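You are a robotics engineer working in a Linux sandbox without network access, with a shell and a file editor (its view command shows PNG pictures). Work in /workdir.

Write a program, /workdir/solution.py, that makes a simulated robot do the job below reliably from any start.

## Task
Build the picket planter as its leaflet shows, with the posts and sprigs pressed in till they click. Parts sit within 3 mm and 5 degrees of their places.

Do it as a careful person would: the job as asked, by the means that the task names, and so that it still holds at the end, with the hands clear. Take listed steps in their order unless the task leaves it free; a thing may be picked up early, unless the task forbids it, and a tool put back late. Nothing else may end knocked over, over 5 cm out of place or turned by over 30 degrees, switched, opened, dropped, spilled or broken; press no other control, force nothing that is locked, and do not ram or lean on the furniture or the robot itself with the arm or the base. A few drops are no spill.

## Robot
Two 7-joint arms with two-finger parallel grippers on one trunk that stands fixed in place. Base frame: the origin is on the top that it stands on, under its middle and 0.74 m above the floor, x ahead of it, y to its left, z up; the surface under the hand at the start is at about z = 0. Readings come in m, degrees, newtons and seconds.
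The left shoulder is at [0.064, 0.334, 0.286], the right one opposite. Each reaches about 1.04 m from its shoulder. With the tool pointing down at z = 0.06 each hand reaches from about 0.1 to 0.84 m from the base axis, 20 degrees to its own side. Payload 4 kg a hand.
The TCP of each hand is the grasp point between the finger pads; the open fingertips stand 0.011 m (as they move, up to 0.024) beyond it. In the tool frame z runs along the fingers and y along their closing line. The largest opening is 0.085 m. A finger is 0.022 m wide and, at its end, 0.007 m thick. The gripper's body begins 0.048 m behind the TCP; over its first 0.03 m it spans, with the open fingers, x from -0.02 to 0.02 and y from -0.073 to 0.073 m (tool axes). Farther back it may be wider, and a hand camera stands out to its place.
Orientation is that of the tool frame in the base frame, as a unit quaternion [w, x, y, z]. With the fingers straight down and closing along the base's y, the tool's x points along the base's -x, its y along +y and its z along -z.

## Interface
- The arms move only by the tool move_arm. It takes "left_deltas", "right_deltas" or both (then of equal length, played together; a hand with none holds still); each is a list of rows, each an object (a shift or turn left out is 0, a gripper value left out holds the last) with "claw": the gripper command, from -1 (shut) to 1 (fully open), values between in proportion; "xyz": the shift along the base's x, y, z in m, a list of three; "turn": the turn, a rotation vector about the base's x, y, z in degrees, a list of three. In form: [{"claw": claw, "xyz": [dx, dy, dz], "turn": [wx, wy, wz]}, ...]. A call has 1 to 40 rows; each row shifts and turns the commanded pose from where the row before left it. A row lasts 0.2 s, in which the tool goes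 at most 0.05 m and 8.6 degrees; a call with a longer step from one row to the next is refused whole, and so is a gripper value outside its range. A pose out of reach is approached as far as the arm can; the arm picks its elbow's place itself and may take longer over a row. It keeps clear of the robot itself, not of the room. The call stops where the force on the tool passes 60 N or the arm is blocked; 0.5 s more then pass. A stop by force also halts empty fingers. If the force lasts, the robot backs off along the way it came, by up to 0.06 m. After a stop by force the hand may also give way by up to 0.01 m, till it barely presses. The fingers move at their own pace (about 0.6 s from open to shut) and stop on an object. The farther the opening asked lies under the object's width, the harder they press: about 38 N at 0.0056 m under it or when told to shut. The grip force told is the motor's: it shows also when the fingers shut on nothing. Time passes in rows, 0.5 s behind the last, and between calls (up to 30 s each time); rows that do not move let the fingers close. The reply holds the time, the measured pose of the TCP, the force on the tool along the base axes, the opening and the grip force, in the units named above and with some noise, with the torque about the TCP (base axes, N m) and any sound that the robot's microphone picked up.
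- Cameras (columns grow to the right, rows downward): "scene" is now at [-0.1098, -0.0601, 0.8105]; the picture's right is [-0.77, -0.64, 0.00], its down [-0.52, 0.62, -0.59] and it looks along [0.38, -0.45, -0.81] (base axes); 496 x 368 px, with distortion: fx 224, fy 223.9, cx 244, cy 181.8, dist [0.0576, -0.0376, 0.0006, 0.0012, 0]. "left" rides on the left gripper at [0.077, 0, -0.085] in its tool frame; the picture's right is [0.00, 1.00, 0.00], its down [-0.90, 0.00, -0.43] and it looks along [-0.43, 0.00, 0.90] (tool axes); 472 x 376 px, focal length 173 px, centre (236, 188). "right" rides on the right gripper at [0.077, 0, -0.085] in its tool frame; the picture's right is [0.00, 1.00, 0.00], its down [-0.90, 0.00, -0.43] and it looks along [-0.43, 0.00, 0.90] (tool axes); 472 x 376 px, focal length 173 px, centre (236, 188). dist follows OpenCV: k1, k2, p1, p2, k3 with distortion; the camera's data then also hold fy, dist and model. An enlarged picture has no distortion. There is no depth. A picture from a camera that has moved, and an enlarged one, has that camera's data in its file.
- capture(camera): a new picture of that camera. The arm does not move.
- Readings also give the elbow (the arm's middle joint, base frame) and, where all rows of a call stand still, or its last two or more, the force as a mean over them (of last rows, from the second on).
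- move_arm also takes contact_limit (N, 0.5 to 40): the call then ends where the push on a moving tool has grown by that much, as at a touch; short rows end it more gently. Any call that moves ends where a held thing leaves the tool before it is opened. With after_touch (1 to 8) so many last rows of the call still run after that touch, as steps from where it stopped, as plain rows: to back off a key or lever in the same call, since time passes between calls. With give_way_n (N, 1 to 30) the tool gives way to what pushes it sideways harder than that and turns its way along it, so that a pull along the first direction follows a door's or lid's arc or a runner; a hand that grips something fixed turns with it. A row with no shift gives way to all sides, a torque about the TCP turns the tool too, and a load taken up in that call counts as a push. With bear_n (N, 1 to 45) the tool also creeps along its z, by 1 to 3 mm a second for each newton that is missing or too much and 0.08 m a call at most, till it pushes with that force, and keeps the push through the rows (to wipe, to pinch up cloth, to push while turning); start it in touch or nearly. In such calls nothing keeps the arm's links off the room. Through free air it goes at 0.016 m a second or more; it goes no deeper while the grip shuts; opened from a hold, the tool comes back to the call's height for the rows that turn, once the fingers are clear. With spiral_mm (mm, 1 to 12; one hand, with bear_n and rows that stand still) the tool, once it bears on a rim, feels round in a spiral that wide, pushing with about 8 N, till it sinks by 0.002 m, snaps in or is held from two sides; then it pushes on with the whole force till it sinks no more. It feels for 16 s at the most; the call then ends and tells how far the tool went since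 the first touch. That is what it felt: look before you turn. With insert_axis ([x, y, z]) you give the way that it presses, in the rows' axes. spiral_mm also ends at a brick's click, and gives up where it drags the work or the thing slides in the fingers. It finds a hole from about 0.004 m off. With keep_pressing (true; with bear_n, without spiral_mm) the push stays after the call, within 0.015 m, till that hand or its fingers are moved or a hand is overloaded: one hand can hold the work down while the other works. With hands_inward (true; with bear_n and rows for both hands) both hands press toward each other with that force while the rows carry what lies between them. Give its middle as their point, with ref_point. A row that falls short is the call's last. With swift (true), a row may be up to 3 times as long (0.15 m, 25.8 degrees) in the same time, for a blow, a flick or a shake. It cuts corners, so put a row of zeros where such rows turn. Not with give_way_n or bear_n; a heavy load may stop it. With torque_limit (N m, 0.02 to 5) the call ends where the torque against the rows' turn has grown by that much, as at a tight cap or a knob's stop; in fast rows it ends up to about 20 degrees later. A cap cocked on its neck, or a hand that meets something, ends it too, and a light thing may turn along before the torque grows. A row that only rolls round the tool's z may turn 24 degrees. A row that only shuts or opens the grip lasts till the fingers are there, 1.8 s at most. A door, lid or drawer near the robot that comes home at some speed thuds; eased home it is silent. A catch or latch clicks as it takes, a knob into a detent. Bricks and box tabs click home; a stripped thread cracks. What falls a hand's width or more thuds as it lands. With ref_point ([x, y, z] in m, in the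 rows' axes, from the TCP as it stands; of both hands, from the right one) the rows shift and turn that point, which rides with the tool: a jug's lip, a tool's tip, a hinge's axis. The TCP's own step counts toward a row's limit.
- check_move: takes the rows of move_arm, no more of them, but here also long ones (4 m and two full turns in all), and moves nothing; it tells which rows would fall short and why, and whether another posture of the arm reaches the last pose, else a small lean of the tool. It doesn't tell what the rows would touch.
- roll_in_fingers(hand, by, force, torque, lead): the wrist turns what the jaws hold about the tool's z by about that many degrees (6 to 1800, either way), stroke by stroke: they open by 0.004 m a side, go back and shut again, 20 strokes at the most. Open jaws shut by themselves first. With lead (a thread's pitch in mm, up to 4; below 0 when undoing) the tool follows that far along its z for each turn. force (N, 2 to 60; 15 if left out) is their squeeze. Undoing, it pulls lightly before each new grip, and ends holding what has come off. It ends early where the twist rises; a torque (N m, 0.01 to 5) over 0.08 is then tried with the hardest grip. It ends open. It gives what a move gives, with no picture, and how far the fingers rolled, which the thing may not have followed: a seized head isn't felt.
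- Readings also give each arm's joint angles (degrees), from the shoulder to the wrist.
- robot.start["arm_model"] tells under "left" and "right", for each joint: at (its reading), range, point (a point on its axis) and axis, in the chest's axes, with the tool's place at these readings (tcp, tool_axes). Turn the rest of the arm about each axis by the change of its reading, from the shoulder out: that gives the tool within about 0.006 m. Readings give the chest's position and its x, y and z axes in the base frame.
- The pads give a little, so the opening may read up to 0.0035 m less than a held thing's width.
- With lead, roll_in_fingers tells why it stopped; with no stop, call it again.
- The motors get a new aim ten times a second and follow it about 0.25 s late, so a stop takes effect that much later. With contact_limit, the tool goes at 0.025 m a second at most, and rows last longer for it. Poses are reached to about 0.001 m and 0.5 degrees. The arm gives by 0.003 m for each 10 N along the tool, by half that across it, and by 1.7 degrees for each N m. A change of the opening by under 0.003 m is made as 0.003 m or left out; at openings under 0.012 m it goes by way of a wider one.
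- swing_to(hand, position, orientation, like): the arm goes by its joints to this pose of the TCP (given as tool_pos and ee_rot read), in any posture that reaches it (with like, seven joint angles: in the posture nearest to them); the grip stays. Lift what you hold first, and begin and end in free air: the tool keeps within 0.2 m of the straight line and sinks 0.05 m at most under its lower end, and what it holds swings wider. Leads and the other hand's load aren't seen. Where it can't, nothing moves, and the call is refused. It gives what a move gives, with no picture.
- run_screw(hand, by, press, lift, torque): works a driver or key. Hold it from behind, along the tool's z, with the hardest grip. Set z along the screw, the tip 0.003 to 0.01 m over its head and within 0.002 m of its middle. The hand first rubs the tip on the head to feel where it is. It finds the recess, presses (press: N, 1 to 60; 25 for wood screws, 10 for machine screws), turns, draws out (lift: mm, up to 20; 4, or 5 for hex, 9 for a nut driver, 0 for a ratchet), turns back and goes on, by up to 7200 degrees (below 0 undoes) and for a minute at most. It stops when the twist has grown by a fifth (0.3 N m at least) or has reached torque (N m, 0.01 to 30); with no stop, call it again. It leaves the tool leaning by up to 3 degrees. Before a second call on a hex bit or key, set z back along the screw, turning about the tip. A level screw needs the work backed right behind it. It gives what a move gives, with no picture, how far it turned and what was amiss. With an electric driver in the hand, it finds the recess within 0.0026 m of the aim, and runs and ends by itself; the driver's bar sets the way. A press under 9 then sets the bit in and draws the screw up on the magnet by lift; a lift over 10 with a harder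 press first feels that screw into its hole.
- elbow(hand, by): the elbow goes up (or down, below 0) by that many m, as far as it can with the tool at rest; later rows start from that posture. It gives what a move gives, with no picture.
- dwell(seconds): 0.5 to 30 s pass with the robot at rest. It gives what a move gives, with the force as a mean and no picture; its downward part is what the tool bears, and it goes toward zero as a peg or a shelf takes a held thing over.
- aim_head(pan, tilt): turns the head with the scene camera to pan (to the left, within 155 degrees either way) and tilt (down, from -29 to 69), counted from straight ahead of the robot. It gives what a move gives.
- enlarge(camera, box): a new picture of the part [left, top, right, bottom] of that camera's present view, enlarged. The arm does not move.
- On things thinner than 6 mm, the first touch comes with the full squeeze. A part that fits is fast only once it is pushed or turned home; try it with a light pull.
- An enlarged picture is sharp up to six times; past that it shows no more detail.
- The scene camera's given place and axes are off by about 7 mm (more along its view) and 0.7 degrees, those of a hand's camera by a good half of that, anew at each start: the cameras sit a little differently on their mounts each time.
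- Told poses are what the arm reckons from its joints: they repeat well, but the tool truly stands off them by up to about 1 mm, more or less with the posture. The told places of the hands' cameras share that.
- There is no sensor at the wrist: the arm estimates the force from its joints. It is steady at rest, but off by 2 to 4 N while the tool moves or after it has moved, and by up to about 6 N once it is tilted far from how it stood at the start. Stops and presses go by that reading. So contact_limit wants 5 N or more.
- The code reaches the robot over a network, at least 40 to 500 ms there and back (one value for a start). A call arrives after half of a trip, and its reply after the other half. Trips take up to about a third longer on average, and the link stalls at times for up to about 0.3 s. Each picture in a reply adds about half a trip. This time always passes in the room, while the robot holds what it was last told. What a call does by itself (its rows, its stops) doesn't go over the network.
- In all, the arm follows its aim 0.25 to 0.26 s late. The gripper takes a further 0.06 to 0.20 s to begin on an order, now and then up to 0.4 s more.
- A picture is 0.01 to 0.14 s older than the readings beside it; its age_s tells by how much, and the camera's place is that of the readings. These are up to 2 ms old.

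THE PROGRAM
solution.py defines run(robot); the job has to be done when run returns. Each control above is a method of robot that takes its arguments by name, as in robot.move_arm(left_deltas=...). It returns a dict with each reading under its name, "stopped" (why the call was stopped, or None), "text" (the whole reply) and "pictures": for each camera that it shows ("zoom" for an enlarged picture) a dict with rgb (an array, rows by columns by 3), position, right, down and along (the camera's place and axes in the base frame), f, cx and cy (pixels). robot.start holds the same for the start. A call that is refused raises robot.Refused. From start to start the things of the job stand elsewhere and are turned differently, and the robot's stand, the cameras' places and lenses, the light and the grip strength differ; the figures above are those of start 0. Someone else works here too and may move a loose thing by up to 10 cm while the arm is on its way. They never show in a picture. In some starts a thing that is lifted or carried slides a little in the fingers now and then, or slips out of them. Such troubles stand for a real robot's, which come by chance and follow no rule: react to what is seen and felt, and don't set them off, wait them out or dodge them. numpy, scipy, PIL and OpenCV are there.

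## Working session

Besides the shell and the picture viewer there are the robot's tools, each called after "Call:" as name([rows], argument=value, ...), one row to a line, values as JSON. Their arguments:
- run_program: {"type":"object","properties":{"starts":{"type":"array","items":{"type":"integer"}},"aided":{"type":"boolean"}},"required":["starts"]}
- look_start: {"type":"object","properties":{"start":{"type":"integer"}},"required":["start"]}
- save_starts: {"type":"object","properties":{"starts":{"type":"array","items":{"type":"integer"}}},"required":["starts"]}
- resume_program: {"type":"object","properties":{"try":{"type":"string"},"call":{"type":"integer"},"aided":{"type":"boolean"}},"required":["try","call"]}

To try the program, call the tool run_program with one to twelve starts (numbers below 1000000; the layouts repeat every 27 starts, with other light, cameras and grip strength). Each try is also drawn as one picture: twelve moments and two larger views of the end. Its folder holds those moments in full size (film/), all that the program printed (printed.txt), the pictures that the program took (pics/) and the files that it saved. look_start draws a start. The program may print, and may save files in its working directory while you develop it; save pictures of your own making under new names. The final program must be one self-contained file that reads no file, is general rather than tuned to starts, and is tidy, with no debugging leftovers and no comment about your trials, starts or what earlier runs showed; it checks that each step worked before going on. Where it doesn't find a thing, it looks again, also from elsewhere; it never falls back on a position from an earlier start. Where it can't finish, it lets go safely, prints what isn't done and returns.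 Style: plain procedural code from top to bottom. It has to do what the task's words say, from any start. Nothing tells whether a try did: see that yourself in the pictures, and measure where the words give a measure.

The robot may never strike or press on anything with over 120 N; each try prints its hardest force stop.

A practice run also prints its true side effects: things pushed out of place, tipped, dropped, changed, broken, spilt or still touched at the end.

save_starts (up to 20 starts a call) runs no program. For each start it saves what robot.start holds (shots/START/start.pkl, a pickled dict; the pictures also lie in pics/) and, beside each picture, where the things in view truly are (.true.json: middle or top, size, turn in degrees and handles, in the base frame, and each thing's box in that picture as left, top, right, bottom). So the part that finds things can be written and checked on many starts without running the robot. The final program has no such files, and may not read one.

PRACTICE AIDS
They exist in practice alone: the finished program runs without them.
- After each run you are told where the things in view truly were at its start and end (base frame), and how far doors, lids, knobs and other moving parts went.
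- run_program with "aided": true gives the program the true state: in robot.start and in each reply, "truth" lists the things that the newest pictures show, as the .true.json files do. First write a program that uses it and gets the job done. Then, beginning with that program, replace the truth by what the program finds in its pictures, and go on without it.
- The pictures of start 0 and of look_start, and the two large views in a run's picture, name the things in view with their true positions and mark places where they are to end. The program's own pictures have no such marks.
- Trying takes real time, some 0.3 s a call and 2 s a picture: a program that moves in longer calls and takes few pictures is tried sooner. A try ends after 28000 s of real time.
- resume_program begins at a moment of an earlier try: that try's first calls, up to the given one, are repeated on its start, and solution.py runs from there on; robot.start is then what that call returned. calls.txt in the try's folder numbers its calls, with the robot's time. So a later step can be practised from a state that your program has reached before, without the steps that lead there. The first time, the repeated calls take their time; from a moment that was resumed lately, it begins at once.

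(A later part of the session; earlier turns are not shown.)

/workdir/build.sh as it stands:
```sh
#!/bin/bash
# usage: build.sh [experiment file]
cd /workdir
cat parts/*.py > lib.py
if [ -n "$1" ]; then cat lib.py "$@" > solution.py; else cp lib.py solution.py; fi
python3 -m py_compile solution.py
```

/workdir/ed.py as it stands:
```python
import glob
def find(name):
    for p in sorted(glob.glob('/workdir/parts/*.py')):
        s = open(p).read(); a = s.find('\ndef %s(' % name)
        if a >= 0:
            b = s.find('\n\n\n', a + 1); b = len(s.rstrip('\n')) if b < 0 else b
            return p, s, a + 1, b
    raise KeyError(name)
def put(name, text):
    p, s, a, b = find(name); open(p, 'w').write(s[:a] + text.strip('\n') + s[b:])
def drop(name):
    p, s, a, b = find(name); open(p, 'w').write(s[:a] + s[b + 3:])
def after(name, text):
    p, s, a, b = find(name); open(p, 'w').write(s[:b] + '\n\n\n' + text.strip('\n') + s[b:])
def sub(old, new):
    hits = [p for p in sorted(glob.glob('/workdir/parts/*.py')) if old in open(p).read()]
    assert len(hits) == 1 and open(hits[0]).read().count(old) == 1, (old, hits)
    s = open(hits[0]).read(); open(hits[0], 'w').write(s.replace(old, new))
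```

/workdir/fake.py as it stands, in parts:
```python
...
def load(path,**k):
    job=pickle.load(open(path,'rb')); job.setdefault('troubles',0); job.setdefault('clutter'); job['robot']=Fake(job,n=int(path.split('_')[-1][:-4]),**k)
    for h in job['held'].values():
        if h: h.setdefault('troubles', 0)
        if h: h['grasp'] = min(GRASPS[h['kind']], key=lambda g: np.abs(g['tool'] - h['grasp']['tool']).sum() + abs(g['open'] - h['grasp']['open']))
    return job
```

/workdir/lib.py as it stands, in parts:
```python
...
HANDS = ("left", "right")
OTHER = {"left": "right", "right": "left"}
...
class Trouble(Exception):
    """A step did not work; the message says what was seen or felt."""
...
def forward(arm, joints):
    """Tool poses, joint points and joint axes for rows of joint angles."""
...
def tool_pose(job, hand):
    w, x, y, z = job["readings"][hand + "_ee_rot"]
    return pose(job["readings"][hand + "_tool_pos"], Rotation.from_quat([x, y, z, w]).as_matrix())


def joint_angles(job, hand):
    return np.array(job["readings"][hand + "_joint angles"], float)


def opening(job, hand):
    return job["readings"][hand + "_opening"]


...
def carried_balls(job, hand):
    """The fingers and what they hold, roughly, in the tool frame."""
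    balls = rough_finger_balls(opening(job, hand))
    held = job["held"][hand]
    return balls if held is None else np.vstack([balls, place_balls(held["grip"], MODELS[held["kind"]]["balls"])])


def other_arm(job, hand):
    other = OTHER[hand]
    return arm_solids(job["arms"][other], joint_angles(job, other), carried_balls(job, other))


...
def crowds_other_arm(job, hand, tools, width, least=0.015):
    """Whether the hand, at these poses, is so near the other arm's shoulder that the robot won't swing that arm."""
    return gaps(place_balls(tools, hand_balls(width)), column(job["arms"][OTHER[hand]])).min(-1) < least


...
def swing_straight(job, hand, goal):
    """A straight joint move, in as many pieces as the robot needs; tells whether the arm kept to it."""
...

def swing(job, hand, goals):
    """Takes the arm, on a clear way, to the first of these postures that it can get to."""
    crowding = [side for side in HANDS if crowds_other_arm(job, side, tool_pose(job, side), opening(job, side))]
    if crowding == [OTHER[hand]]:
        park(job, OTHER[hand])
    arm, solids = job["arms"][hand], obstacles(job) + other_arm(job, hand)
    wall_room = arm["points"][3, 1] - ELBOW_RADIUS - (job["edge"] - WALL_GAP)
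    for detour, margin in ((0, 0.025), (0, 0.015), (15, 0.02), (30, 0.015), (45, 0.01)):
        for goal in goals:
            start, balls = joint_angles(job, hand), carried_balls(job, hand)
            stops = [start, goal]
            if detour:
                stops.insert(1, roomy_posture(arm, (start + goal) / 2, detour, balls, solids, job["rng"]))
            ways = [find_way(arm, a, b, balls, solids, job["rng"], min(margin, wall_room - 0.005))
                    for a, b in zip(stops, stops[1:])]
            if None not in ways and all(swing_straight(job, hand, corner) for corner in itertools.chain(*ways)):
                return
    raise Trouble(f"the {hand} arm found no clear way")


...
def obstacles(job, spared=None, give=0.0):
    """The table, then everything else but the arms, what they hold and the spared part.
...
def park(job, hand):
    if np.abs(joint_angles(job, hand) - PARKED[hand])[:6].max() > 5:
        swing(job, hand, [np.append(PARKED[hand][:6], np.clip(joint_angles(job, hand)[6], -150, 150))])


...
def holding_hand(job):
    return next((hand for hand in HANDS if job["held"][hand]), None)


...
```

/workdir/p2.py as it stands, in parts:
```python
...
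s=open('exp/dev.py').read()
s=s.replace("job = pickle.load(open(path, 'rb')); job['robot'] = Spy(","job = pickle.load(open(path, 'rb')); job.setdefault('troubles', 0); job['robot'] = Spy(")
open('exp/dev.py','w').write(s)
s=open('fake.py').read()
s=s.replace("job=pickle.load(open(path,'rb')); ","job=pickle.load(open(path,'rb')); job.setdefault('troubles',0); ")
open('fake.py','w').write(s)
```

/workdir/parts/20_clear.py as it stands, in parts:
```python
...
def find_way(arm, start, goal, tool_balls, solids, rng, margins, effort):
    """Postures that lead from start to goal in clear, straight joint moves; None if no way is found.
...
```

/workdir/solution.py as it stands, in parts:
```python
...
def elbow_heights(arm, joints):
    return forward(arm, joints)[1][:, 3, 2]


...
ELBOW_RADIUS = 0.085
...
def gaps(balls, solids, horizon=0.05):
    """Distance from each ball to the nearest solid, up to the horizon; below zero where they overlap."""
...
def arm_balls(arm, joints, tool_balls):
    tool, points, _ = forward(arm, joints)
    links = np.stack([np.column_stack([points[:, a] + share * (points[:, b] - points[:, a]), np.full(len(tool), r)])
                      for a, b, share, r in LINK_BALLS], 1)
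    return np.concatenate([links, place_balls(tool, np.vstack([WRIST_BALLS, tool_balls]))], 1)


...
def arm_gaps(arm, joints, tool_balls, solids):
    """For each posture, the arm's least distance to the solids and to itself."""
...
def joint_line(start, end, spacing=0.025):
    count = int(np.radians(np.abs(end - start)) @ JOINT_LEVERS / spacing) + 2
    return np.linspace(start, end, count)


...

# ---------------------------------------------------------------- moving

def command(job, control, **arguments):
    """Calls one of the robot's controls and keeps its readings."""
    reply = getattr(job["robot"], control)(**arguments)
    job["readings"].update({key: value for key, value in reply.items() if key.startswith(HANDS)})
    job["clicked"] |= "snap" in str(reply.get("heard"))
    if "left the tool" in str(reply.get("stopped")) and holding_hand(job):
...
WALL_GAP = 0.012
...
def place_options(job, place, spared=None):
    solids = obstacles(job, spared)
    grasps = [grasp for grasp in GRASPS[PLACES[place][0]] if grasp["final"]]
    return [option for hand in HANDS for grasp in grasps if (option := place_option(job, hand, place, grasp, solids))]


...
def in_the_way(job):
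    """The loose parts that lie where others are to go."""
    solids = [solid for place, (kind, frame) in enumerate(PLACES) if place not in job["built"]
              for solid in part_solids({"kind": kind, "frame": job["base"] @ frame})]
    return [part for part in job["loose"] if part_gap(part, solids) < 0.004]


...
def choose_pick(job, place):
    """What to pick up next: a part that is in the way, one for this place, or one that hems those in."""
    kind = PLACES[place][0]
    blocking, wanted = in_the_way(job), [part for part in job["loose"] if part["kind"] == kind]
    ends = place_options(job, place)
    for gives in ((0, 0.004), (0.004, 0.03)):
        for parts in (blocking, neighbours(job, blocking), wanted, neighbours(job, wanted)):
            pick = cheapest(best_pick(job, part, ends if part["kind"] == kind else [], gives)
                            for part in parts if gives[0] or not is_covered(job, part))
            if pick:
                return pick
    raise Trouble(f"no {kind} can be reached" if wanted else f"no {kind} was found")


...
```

```bash
cd /workdir && cat > tmp/w12.py <<'E'
import sys; sys.path.insert(0,'/workdir')
from t_dry import *
np.set_printoptions(precision=3,suppress=True,linewidth=200)
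LOG=pickle.load(open('tmp/dry_old_23.pkl','rb'))
for k,(job,hand,goals) in enumerate(LOG[:75]):
    if k<30: continue
    h=holding_hand(job); print(k,hand,job['built'],h,h and (job['held'][h]['kind'],job['held'][h]['grasp']['zone'],job['held'][h]['grasp']['final']),forward(job['arms'][hand],goals[:1])[0][0,:3,3])
job=LOG[0][0]; print(job['base'][:3,3],job['far'],job['edge'])
for p in job['loose']: print(p['kind'],p['frame'][:3,3],p['frame'][:3,2])
E
python3 tmp/w12.py; grep -c . runs/028_start23/printed.txt; grep -E "PICK|PASS|SET|LAY|Trouble|END" runs/028_start23/printed.txt | cut -c1-120
```

```text
30 left [0, 1, 2, 3, 4, 5, 7] left ('panel', 'top', True) [ 0.495 -0.111  0.131]
31 left [0, 1, 2, 3, 4, 5, 7] None None [0.322 0.329 0.665]
32 right [0, 1, 2, 3, 4, 5, 7] None None [ 0.475 -0.091  0.153]
33 right [0, 1, 2, 3, 4, 5, 7] None None [ 0.517 -0.11   0.13 ]
34 right [0, 1, 2, 3, 4, 5, 7] right ('panel', 'flat', False) [ 0.514 -0.21   0.122]
35 right [0, 1, 2, 3, 4, 5, 7] None None [ 0.408 -0.116  0.344]
36 right [0, 1, 2, 3, 4, 5, 7] None None [ 0.428 -0.476  0.344]
37 right [0, 1, 2, 3, 4, 5, 7] None None [ 0.238 -0.536  0.344]
38 right [0, 1, 2, 3, 4, 5, 7] None None [ 0.038 -0.516  0.344]
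39 right [0, 1, 2, 3, 4, 5, 7] None None [ 0.058 -0.156  0.344]
40 right [0, 1, 2, 3, 4, 5, 7] None None [ 0.238 -0.256  0.344]
41 right [0, 1, 2, 3, 4, 5, 7] None None [ 0.453 -0.166  0.14 ]
42 right [0, 1, 2, 3, 4, 5, 7] None None [ 0.509 -0.205  0.098]
43 right [0, 1, 2, 3, 4, 5, 7] right ('panel', 'flat', False) [ 0.512 -0.149  0.121]
44 right [0, 1, 2, 3, 4, 5, 7] None None [ 0.429 -0.129  0.136]
45 right [0, 1, 2, 3, 4, 5, 7] None None [ 0.51  -0.149  0.098]
46 right [0, 1, 2, 3, 4, 5, 7] right ('panel', 'flat', False) [ 0.523 -0.145  0.121]
47 right [0, 1, 2, 3, 4, 5, 7] None None [ 0.525 -0.101  0.13 ]
48 right [0, 1, 2, 3, 4, 5, 7] None None [ 0.52  -0.145  0.098]
49 right [0, 1, 2, 3, 4, 5, 7] right ('panel', 'flat', False) [ 0.513 -0.168  0.344]
50 right [0, 1, 2, 3, 4, 5, 7] right ('panel', 'flat', False) [ 0.518 -0.482  0.344]
51 right [0, 1, 2, 3, 4, 5, 7] right ('panel', 'flat', False) [ 0.328 -0.542  0.344]
52 right [0, 1, 2, 3, 4, 5, 7] right ('panel', 'flat', False) [ 0.128 -0.522  0.344]
53 right [0, 1, 2, 3, 4, 5, 7] right ('panel', 'flat', False) [ 0.148 -0.162  0.344]
54 right [0, 1, 2, 3, 4, 5, 7] right ('panel', 'flat', False) [ 0.328 -0.262  0.344]
55 right [0, 1, 2, 3, 4, 5, 7] right ('panel', 'flat', False) [ 0.516 -0.17   0.121]
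56 right [0, 1, 2, 3, 4, 5, 7] None None [ 0.53  -0.143  0.136]
57 right [0, 1, 2, 3, 4, 5, 7] None None [ 0.513 -0.169  0.098]
58 right [0, 1, 2, 3, 4, 5, 7] right ('panel', 'flat', False) [ 0.449 -0.12   0.121]
59 right [0, 1, 2, 3, 4, 5, 7] None None [ 0.436 -0.143  0.136]
60 right [0, 1, 2, 3, 4, 5, 7] None None [ 0.452 -0.121  0.098]
61 right [0, 1, 2, 3, 4, 5, 7] right ('panel', 'flat', False) [ 0.519 -0.147  0.121]
62 right [0, 1, 2, 3, 4, 5, 7] None None [ 0.53  -0.136  0.136]
63 right [0, 1, 2, 3, 4, 5, 7] None None [ 0.516 -0.147  0.098]
64 right [0, 1, 2, 3, 4, 5, 7] right ('panel', 'flat', False) [ 0.447 -0.13   0.121]
65 right [0, 1, 2, 3, 4, 5, 7] None None [ 0.438 -0.106  0.136]
66 right [0, 1, 2, 3, 4, 5, 7] None None [ 0.45  -0.13   0.098]
67 right [0, 1, 2, 3, 4, 5, 7] right ('panel', 'flat', False) [ 0.451 -0.118  0.121]
68 right [0, 1, 2, 3, 4, 5, 7] None None [ 0.437 -0.146  0.136]
69 right [0, 1, 2, 3, 4, 5, 7] None None [ 0.453 -0.119  0.098]
70 right [0, 1, 2, 3, 4, 5, 7] right ('panel', 'flat', False) [ 0.459 -0.127  0.121]
71 right [0, 1, 2, 3, 4, 5, 7] None None [ 0.45  -0.102  0.136]
72 right [0, 1, 2, 3, 4, 5, 7] None None [ 0.462 -0.127  0.098]
73 right [0, 1, 2, 3, 4, 5, 7] right ('panel', 'flat', False) [ 0.512 -0.162  0.121]
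74 right [0, 1, 2, 3, 4, 5, 7] None None [ 0.524 -0.153  0.136]
[ 0.249 -0.322  0.   ] 0.736 -0.6839999999999999
post [ 0.146 -0.18   0.006] [0. 0. 1.]
post [ 0.147 -0.138  0.006] [0. 0. 1.]
post [ 0.148 -0.096  0.006] [0. 0. 1.]
post [ 0.15  -0.054  0.006] [0. 0. 1.]
panel [ 0.203 -0.119  0.004] [0. 0. 1.]
panel [ 0.253 -0.12   0.004] [0. 0. 1.]
panel [ 0.303 -0.122  0.004] [0. 0. 1.]
panel [ 0.353 -0.123  0.004] [0. 0. 1.]
short [ 0.281 -0.545  0.007] [0. 0. 1.]
short [ 0.409 -0.663  0.03 ] [-0.94   0.34  -0.034]
blossom [ 0.143 -0.613  0.011] [-0.786  0.608  0.115]
tall [ 0.558 -0.361  0.005] [-0.506 -0.852  0.136]
short [ 0.536 -0.254  0.027] [-0.654 -0.756 -0.021]
short [ 0.553 -0.486  0.023] [-0.543 -0.838  0.055]
blossom [ 0.323 -0.572  0.07 ] [-0.1    0.944  0.316]
244
PICK #31 t=57 real=130 post Rt-20/27 cost 0.8 give 0.000 [148.4 -96.2   6. ] [-1.7  0.   0. ]
SET #41 t=104 real=173 0 Rt-20/27
PICK #59 t=134 real=225 post Rt-10/27 cost 0.2 give 0.000 [149.6 -54.2   6. ] [-1.7  0.   0. ]
SET #70 t=159 real=251 1 Rt-10/27
PICK #90 t=188 real=304 post Lt-10/27 cost 0.2 give 0.000 [ 145.9 -180.2    6. ] [-1.7  0.   0. ]
SET #99 t=206 real=327 2 Lt-10/27
PICK #121 t=234 real=381 post Lt-20/27 cost 0.7 give 0.000 [ 147.2 -138.2    6. ] [-1.7  0.   0. ]
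SET #132 t=262 real=412 3 Lt-20/27
PICK #151 t=310 real=517 panel Lt0/20 cost 0.5 give 0.000 [ 202.8 -118.8    4. ] [88.3  0.   0. ]
SET #162 t=333 real=540 4 Lt0/20
PICK #179 t=365 real=591 panel Rt-30/20 cost 2.2 give 0.000 [ 352.7 -123.2    4. ] [88.3  0.   0. ]
SET #190 t=387 real=611 5 Rt-30/20
PICK #208 t=418 real=658 panel Rt0/20 cost 1.6 give 0.000 [ 302.7 -121.8    4. ] [88.3  0.   0. ]
SET #218 t=438 real=678 6 Rt0/20
PICK #252 t=510 real=782 panel Rt0/20 cost 0.3 give 0.000 [ 252.7 -120.3    4. ] [88.3  0.   0. ]
SET #261 t=534 real=807 7 Rt0/20
PICK #279 t=580 real=882 tall Rl-90/26 cost 1.6 give 0.000 [ 558.2 -360.6    4.5] [-118.8   82.2    1.9]
PASS #291 t=610 real=921 Lt-24/45
SET #303 t=633 real=957 8 Lt-24/45
PICK #321 t=677 real=1055 blossom Rt-24/43 cost 0.8 give 0.000 [ 142.7 -612.8   11. ] [-141.3   63.9   74.9]
SET #342 t=734 real=1113 9 Rt-24/43
PICK #370 t=808 real=1245 blossom Rt-84/43 cost 2.4 give 0.000 [ 323.4 -572.4   70.4] [152.9  58.7  52.5]
Trouble: the blossom is not where it was.
PICK #398 t=883 real=1367 blossom Rt-12/43 cost 0.5 give 0.000 [ 315.8 -474.8    7. ] [0. 0. 0.]
SET #406 t=924 real=1405 10 Rt-12/43
PICK #423 t=967 real=1499 short Rt-12/45 cost 0.2 give 0.000 [ 281.2 -544.9    7. ] [0. 0. 0.]
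SET #433 t=994 real=1526 11 Rt-12/45
PICK #460 t=1075 real=1689 short Rl-90/26 cost 1.5 give 0.000 [ 536.3 -253.7   28.2] [ 31.2  88.1 162. ]
PASS #478 t=1124 real=1753 Lt-12/45
SET #489 t=1146 real=1790 12 Lt-12/45
Trouble: the short is not as it was in the fingers.
PASS #536 t=1284 real=2092 Rl-90/26
PASS #548 t=1344 real=2177 Lt-12/45
SET #561 t=1374 real=2224 13 Lt-12/45
PICK #581 t=1432 real=2349 short Rl90/26 cost 1.6 give 0.000 [ 552.1 -484.6   28.3] [  88.3   88.2 -150.3]
PASS #603 t=1481 real=2408 Lt-12/45
SET #615 t=1506 real=2452 12 Lt-12/45
PICK #634 t=1568 real=2602 short Rt-36/45 cost 1.9 give 0.000 [ 410.2 -663.    29.6] [-25.3  87.5 174.7]
SET #651 t=1608 real=2644 14 Rt-36/45
END built 15 calls 673 t 1679
```

```bash
cd /workdir && grep -n "place_options(\|roomy_posture\|find_way(\|ELBOW_RADIUS" parts/*.py; python3 - <<'E'
from ed import *
put('swing','''
def swing(job, hand, goals):
    """Takes the arm, on a clear way, to the first of these postures that it can get to; with a wide berth if it can."""
    crowding = [side for side in HANDS if crowds_other_arm(job, side, tool_pose(job, side), opening(job, side))]
    if crowding == [OTHER[hand]]:
        park(job, OTHER[hand])
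    arm, solids = job["arms"][hand], obstacles(job) + other_arm(job, hand)
    for detour, margins, effort in SWING_PLANS:
        for goal in goals:
            start, balls = joint_angles(job, hand), carried_balls(job, hand)
            stops = [start, *roomy_postures(arm, (start + goal) / 2, detour, balls, solids, job["rng"]), goal]
            ways = [find_way(arm, a, b, balls, solids, job["rng"], margins, effort) for a, b in zip(stops, stops[1:])]
            if None not in ways and all(swing_straight(job, hand, corner) for corner in itertools.chain(*ways)):
                return
    raise Trouble(f"the {hand} arm found no clear way")
''')
E
git diff --stat 2>/dev/null | tail -1; python3 - <<'E'
import sys; sys.path.insert(0,'/workdir')
for e in (-0.433,-0.484): print(-0.3354-0.085-(e-0.012))
E
```

```text
parts/20_clear.py:6:ELBOW_RADIUS = 0.085
parts/20_clear.py:7:LINK_BALLS = [(1, 3, share, 0.06) for share in (0.22, 0.38, 0.54, 0.7, 0.85)] + [(3, 5, 0, ELBOW_RADIUS)] \
parts/20_clear.py:146:def find_way(arm, start, goal, tool_balls, solids, rng, margins, effort):
parts/20_clear.py:214:def roomy_posture(arm, near, spread, tool_balls, solids, rng):
parts/30_move.py:105:    wall_room = arm["points"][3, 1] - ELBOW_RADIUS - (job["edge"] - WALL_GAP)
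parts/30_move.py:111:                stops.insert(1, roomy_posture(arm, (start + goal) / 2, detour, balls, solids, job["rng"]))
parts/30_move.py:112:            ways = [find_way(arm, a, b, balls, solids, job["rng"], min(margin, wall_room - 0.005))
parts/60_plan.py:239:def place_options(job, place, spared=None):
parts/60_plan.py:335:    ends = place_options(job, place)
parts/80_main.py:21:        ends = [end for end in place_options(job, place) if end["hand"] != hand or end["grasp"] is not held["grasp"]]
0.02460000000000001
0.0756
```

```bash
cd /workdir && python3 - <<'E'
from ed import *
put('swing','''
def swing(job, hand, goals):
    """Takes the arm, on a clear way, to the first of these postures that it can get to; with a wide berth if it can."""
    crowding = [side for side in HANDS if crowds_other_arm(job, side, tool_pose(job, side), opening(job, side))]
    if crowding == [OTHER[hand]]:
        park(job, OTHER[hand])
    arm, solids = job["arms"][hand], obstacles(job) + other_arm(job, hand)
    wall_room = arm["points"][3, 1] - ELBOW_RADIUS - (job["edge"] - WALL_GAP)
    for detour, link_margin, hand_margin, effort in SWING_PLANS:
        margins = (min(link_margin, wall_room - 0.005), hand_margin)
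        for goal in goals:
            start, balls = joint_angles(job, hand), carried_balls(job, hand)
            between = roomy_postures(arm, (start + goal) / 2, detour, balls, solids, job["rng"])[:1] if detour else []
            stops = [start, *between, goal]
            ways = [find_way(arm, a, b, balls, solids, job["rng"], margins, effort) for a, b in zip(stops, stops[1:])]
            if None not in ways and all(swing_straight(job, hand, corner) for corner in itertools.chain(*ways)):
                return
    raise Trouble(f"the {hand} arm found no clear way")
''')
put('roomy_posture','''
def roomy_postures(arm, near, spread, tool_balls, solids, rng):
    """Postures with room round them, about `spread` degrees from the given one; the roomiest first."""
    joints = np.clip(near + rng.normal(0, spread, (60, 7)), arm["low"] + 12, arm["high"] - 12)
    room = arm_gaps(arm, joints, tool_balls, solids)
    return [joints[k] for k in np.argsort(-room - 0.05 * elbow_heights(arm, joints)) if room[k] > 0.015]
''')
sub('''# ---------------------------------------------------------------- moving
''','''# ---------------------------------------------------------------- moving

# Ways to plan a swing, the safest first: detour (degrees), margins of the links and of the hand (m), search effort.
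SWING_PLANS = [(0, 0.025, 0.06, 100), (0, 0.025, 0.04, 200), (20, 0.025, 0.04, 100), (0, 0.02, 0.025, 700),
               (0, 0.012, 0.015, 700), (15, 0.015, 0.02, 700), (30, 0.012, 0.015, 700), (45, 0.008, 0.01, 700)]

''')
sub('''    blocking, wanted = in_the_way(job), [part for part in job["loose"] if part["kind"] == kind]
    ends = place_options(job, place)
''','''    ends, wanted = place_options(job, place), [part for part in job["loose"] if part["kind"] == kind]
    blocking = in_the_way(job) or [part for part in job["loose"] if not ends and place_options(job, place, part)]
''')
E
./build.sh; cp final_047.py solution.py
cat > t_sw2.py <<'E'
"""plans the logged swing problems anew; tells tier, time, pieces and mid-way clearance"""
import sys,time,pickle,importlib,glob
import numpy as np
name,part,tag=sys.argv[1],int(sys.argv[2]),sys.argv[3]; step=int(sys.argv[4]) if len(sys.argv)>4 else 1
S=importlib.import_module(name)
class Dry:
    class Refused(Exception): pass
    def __init__(s,job): s.job=job; s.lines=[]
    def swing_to(s,hand,position,orientation,like):
        q=np.array(like); s.lines.append((hand,S.joint_angles(s.job,hand),q)); T=S.forward(s.job['arms'][hand],q[None])[0][0]; x,y,z,w=S.Rotation.from_matrix(T[:3,:3]).as_quat()
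        return {hand+'_tool_pos':T[:3,3],hand+'_ee_rot':[w,x,y,z],hand+'_joint angles':q,'stopped':None}
fw=S.find_way; CALLS=[]
def find_way(*a): r=fw(*a); CALLS.append((a[6:],r is not None)); return r
S.find_way=find_way
out=[]
for lay in list(range(27))[part::2]:
    for k,(job,hand,goals) in list(enumerate(pickle.load(open('tmp/dry_old_%d.pkl'%lay,'rb'))))[::step]:
        job['robot']=R=Dry(job); CALLS.clear(); q0=S.joint_angles(job,hand); t=time.process_time(); ok=True
        try: S.swing(job,hand,list(goals))
        except S.Trouble: ok=False
        t=time.process_time()-t; arm=job['arms'][hand]; L=[S.joint_line(a,b) for h,a,b in R.lines if h==hand]; rec=dict(lay=lay,k=k,ok=ok,t=t,n=len(L),tier=CALLS[-1][0] if CALLS else None,tries=len(CALLS),held=bool(job['held'][hand]))
        if ok and L:
            Q=np.vstack(L); B=S.arm_balls(arm,Q,S.carried_balls(job,hand)); solids=S.obstacles(job)+S.other_arm(job,hand); nl=len(S.LINK_BALLS)
            g=S.gaps(B[:,nl:],solids,0.1).min(1); p=B[:,nl:,:3]; far=np.minimum(np.linalg.norm(p-p[0],axis=2).max(1),np.linalg.norm(p-p[-1],axis=2).max(1))
            rec.update(mid=g[far>0.12].min(initial=0.1),mid2=g[far>0.25].min(initial=0.1),dip=g.min()-min(g[0],g[-1]),low=g.min(),travel=sum(np.abs(l[-1]-l[0]).max() for l in L),goal=int(np.abs(goals-Q[-1]).sum(1).argmin()))
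        out.append(rec)
pickle.dump(out,open('tmp/sw_%s_%d.pkl'%(tag,part),'wb'))
E
cat > t_sw3.py <<'E'
import pickle,sys,collections,numpy as np
np.set_printoptions(precision=3,suppress=True,linewidth=200)
for tag in sys.argv[1:]:
    R=sum((pickle.load(open('tmp/sw_%s_%d.pkl'%(tag,p),'rb')) for p in (0,1)),[]); G=[r for r in R if 'mid' in r]
    print('==',tag,len(R),'failed',[(r['lay'],r['k']) for r in R if not r['ok']],'time',round(sum(r['t'] for r in R)),'max %.1f'%max(r['t'] for r in R),'pieces',sum(r['n'] for r in R),'travel %.0f'%np.mean([r['travel'] for r in G]),'other goal',sum(r['goal']>0 for r in G))
    print(collections.Counter(str(np.round(np.hstack(r['tier']),3)) for r in G).most_common())
    for key in ('mid','mid2','low','dip'): print(key,np.percentile([r[key] for r in G],[0,0.3,1,3,10,25,50]))
E
export OMP_NUM_THREADS=1 OPENBLAS_NUM_THREADS=1
(for p in 0 1; do (python3 t_sw2.py lib_047 $p old; python3 t_sw2.py lib $p new) & done; wait); python3 t_sw3.py old new
```

```text
Still running in the background as job /tmp/bash_jobs.1000/d45036ae4066 (pid 13688).
```

```bash
cd /workdir; cat /tmp/bash_jobs.1000/d45036ae4066/stdout | tail -40; cat /tmp/bash_jobs.1000/d45036ae4066/stderr | tail; ls /tmp/bash_jobs.1000/d45036ae4066; ps aux | grep t_sw | head; md5sum solution.py final_047.py lib.py
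```

```text
pid
stderr
stdout
waiter
agent    13728  0.0  0.0   4320  2652 ?        S    05:16   0:00 grep t_sw
15c65f73178d2850c86bc74cf170e789  solution.py
15c65f73178d2850c86bc74cf170e789  final_047.py
f9a59578b896380234836095202f1ece  lib.py
```

```bash
cd /workdir; diff -r parts_047 parts; cat t_sw2.py; cat t_sw3.py
```

```text
diff -r parts_047/20_clear.py parts/20_clear.py
33a34,44
> def near_pairs(balls, solids, horizon):
>     """Which balls may lie within the horizon of which solids, and their distances; below zero where they overlap."""
>     frames, halves, radii = (np.array(values) for values in zip(*solids))
>     reach = np.linalg.norm(halves, axis=1) + radii + horizon
>     i, k = np.nonzero(cdist(balls[:, :3], frames[:, :3, 3]) < reach + balls[:, 3:])
>     beyond = np.abs(np.einsum("ni,nij->nj", balls[i, :3] - frames[k, :3, 3], frames[k, :3, :3])) - halves[k]
>     outside = np.maximum(beyond, 0)
>     inside = np.minimum(np.maximum(np.maximum(beyond[:, 0], beyond[:, 1]), beyond[:, 2]), 0)
>     return i, k, np.sqrt(np.einsum("ni,ni->n", outside, outside)) + inside - radii[k] - balls[i, 3]
> 
> 
35c46
<     """Distance from each ball to the nearest solid, up to the horizon; below zero where they overlap."""
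---
>     """Distance from each ball to the nearest solid, up to the horizon."""
39,45c50,51
<         frames, halves, radii = (np.array(values) for values in zip(*solids))
<         reach = np.linalg.norm(halves, axis=1) + radii + horizon
<         i, k = np.nonzero(cdist(flat[:, :3], frames[:, :3, 3]) < reach + flat[:, 3:])
<         beyond = np.abs(np.einsum("ni,nij->nj", flat[i, :3] - frames[k, :3, 3], frames[k, :3, :3])) - halves[k]
<         outside = np.maximum(beyond, 0)
<         inside = np.minimum(np.maximum(np.maximum(beyond[:, 0], beyond[:, 1]), beyond[:, 2]), 0)
<         np.minimum.at(nearest, i, np.sqrt(np.einsum("ni,ni->n", outside, outside)) + inside - radii[k] - flat[i, 3])
---
>         i, _, apart = near_pairs(flat, solids, horizon)
>         np.minimum.at(nearest, i, apart)
99,101c105,106
< def arm_gaps(arm, joints, tool_balls, solids):
<     """For each posture, the arm's least distance to the solids and to itself."""
<     balls = arm_balls(arm, joints, tool_balls)
---
> def own_gaps(arm, balls):
>     """For each set of an arm's balls, its least distance to itself."""
105c110,129
<     return np.min([gaps(balls, solids).min(1), gaps(balls[:, UPPER_ARM:], column(arm)).min(1), own.min((1, 2))], 0)
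---
>     return np.minimum(gaps(balls[:, UPPER_ARM:], column(arm)).min(1), own.min((1, 2)))
> 
> 
> def arm_gaps(arm, joints, tool_balls, solids):
>     """For each posture, the arm's least distance to the solids and to itself."""
>     balls = arm_balls(arm, joints, tool_balls)
>     return np.minimum(gaps(balls, solids).min(1), own_gaps(arm, balls))
> 
> 
> def gap_tables(arm, joints, tool_balls, solids, horizon):
>     """For each posture, the distances of the links (first row) and of the hand (second row) to each of the solids.
> 
>     A last column holds the arm's distance to itself, in the first row."""
>     balls = arm_balls(arm, joints, tool_balls)
>     tables = np.full((len(joints), 2, len(solids) + 1), horizon)
>     i, k, apart = near_pairs(balls.reshape(-1, 4), solids, horizon)
>     posture, ball = np.divmod(i, balls.shape[1])
>     np.minimum.at(tables, (posture, 1 * (ball >= len(LINK_BALLS)), k), apart)
>     tables[:, 0, -1] = own_gaps(arm, balls)
>     return tables
122,125c146,151
< def find_way(arm, start, goal, tool_balls, solids, rng, wanted):
<     """Postures that lead from start to goal in clear, straight joint moves; None if no way is found."""
<     ends = np.array([start, goal])
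<     end_gaps = np.minimum(arm_gaps(arm, ends, tool_balls, solids) - 0.003, wanted)
---
> def find_way(arm, start, goal, tool_balls, solids, rng, margins, effort):
>     """Postures that lead from start to goal in clear, straight joint moves; None if no way is found.
> 
>     The links and the hand keep their margins. Only toward a solid that is nearer at an end may they have less there."""
>     ends, wanted, horizon = np.array([start, goal]), np.reshape(margins, (2, 1)), max(margins) + 0.003
>     end_gaps = gap_tables(arm, ends, tool_balls, solids, horizon) - 0.003
130,131c156,158
<         least = np.minimum(end_gaps + 0.06 * away, wanted).min(1)
<         return (arm_gaps(arm, joints, tool_balls, solids) >= least) & (elbow_heights(arm, joints) > lowest_elbow)
---
>         least = np.minimum((end_gaps + 0.06 * away[..., None, None]).min(1), wanted)
>         clear = (gap_tables(arm, joints, tool_balls, solids, horizon) >= least).all((1, 2))
>         return clear & (elbow_heights(arm, joints) > lowest_elbow)
158c185
<     for count in range(700):
---
>     for count in range(effort):
187,190c214,218
< def roomy_posture(arm, near, spread, tool_balls, solids, rng):
<     """A posture with much room round it, about `spread` degrees from the given one."""
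<     joints = np.clip(near + rng.normal(0, spread, (40, 7)), arm["low"] + 12, arm["high"] - 12)
<     return joints[(arm_gaps(arm, joints, tool_balls, solids) + 0.05 * elbow_heights(arm, joints)).argmax()]
---
> def roomy_postures(arm, near, spread, tool_balls, solids, rng):
>     """Postures with room round them, about `spread` degrees from the given one; the roomiest first."""
>     joints = np.clip(near + rng.normal(0, spread, (60, 7)), arm["low"] + 12, arm["high"] - 12)
>     room = arm_gaps(arm, joints, tool_balls, solids)
>     return [joints[k] for k in np.argsort(-room - 0.05 * elbow_heights(arm, joints)) if room[k] > 0.015]
diff -r parts_047/30_move.py parts/30_move.py
4a5,9
> # Ways to plan a swing, the safest first: detour (degrees), margins of the links and of the hand (m), search effort.
> SWING_PLANS = [(0, 0.025, 0.06, 100), (0, 0.025, 0.04, 200), (20, 0.025, 0.04, 100), (0, 0.02, 0.025, 700),
>                (0, 0.012, 0.015, 700), (15, 0.015, 0.02, 700), (30, 0.012, 0.015, 700), (45, 0.008, 0.01, 700)]
> 
> 
100c105
<     """Takes the arm, on a clear way, to the first of these postures that it can get to."""
---
>     """Takes the arm, on a clear way, to the first of these postures that it can get to; with a wide berth if it can."""
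106c111,112
<     for detour, margin in ((0, 0.025), (0, 0.015), (15, 0.02), (30, 0.015), (45, 0.01)):
---
>     for detour, link_margin, hand_margin, effort in SWING_PLANS:
>         margins = (min(link_margin, wall_room - 0.005), hand_margin)
109,113c115,117
<             stops = [start, goal]
<             if detour:
<                 stops.insert(1, roomy_posture(arm, (start + goal) / 2, detour, balls, solids, job["rng"]))
<             ways = [find_way(arm, a, b, balls, solids, job["rng"], min(margin, wall_room - 0.005))
<                     for a, b in zip(stops, stops[1:])]
---
>             between = roomy_postures(arm, (start + goal) / 2, detour, balls, solids, job["rng"])[:1] if detour else []
>             stops = [start, *between, goal]
>             ways = [find_way(arm, a, b, balls, solids, job["rng"], margins, effort) for a, b in zip(stops, stops[1:])]
diff -r parts_047/60_plan.py parts/60_plan.py
334,335c334,335
<     blocking, wanted = in_the_way(job), [part for part in job["loose"] if part["kind"] == kind]
<     ends = place_options(job, place)
---
>     ends, wanted = place_options(job, place), [part for part in job["loose"] if part["kind"] == kind]
>     blocking = in_the_way(job) or [part for part in job["loose"] if not ends and place_options(job, place, part)]
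"""plans the logged swing problems anew; tells tier, time, pieces and mid-way clearance"""
import sys,time,pickle,importlib,glob
import numpy as np
name,part,tag=sys.argv[1],int(sys.argv[2]),sys.argv[3]; step=int(sys.argv[4]) if len(sys.argv)>4 else 1
S=importlib.import_module(name)
class Dry:
    class Refused(Exception): pass
    def __init__(s,job): s.job=job; s.lines=[]
    def swing_to(s,hand,position,orientation,like):
        q=np.array(like); s.lines.append((hand,S.joint_angles(s.job,hand),q)); T=S.forward(s.job['arms'][hand],q[None])[0][0]; x,y,z,w=S.Rotation.from_matrix(T[:3,:3]).as_quat()
        return {hand+'_tool_pos':T[:3,3],hand+'_ee_rot':[w,x,y,z],hand+'_joint angles':q,'stopped':None}
fw=S.find_way; CALLS=[]
def find_way(*a): r=fw(*a); CALLS.append((a[6:],r is not None)); return r
S.find_way=find_way
out=[]
for lay in list(range(27))[part::2]:
    for k,(job,hand,goals) in list(enumerate(pickle.load(open('tmp/dry_old_%d.pkl'%lay,'rb'))))[::step]:
        job['robot']=R=Dry(job); CALLS.clear(); q0=S.joint_angles(job,hand); t=time.process_time(); ok=True
        try: S.swing(job,hand,list(goals))
        except S.Trouble: ok=False
        t=time.process_time()-t; arm=job['arms'][hand]; L=[S.joint_line(a,b) for h,a,b in R.lines if h==hand]; rec=dict(lay=lay,k=k,ok=ok,t=t,n=len(L),tier=CALLS[-1][0] if CALLS else None,tries=len(CALLS),held=bool(job['held'][hand]))
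        if ok and L:
            Q=np.vstack(L); B=S.arm_balls(arm,Q,S.carried_balls(job,hand)); solids=S.obstacles(job)+S.other_arm(job,hand); nl=len(S.LINK_BALLS)
            g=S.gaps(B[:,nl:],solids,0.1).min(1); p=B[:,nl:,:3]; far=np.minimum(np.linalg.norm(p-p[0],axis=2).max(1),np.linalg.norm(p-p[-1],axis=2).max(1))
            rec.update(mid=g[far>0.12].min(initial=0.1),mid2=g[far>0.25].min(initial=0.1),dip=g.min()-min(g[0],g[-1]),low=g.min(),travel=sum(np.abs(l[-1]-l[0]).max() for l in L),goal=int(np.abs(goals-Q[-1]).sum(1).argmin()))
        out.append(rec)
pickle.dump(out,open('tmp/sw_%s_%d.pkl'%(tag,part),'wb'))
import pickle,sys,collections,numpy as np
np.set_printoptions(precision=3,suppress=True,linewidth=200)
for tag in sys.argv[1:]:
    R=sum((pickle.load(open('tmp/sw_%s_%d.pkl'%(tag,p),'rb')) for p in (0,1)),[]); G=[r for r in R if 'mid' in r]
    print('==',tag,len(R),'failed',[(r['lay'],r['k']) for r in R if not r['ok']],'time',round(sum(r['t'] for r in R)),'max %.1f'%max(r['t'] for r in R),'pieces',sum(r['n'] for r in R),'travel %.0f'%np.mean([r['travel'] for r in G]),'other goal',sum(r['goal']>0 for r in G))
    print(collections.Counter(str(np.round(np.hstack(r['tier']),3)) for r in G).most_common())
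    for key in ('mid','mid2','low','dip'): print(key,np.percentile([r[key] for r in G],[0,0.3,1,3,10,25,50]))
```

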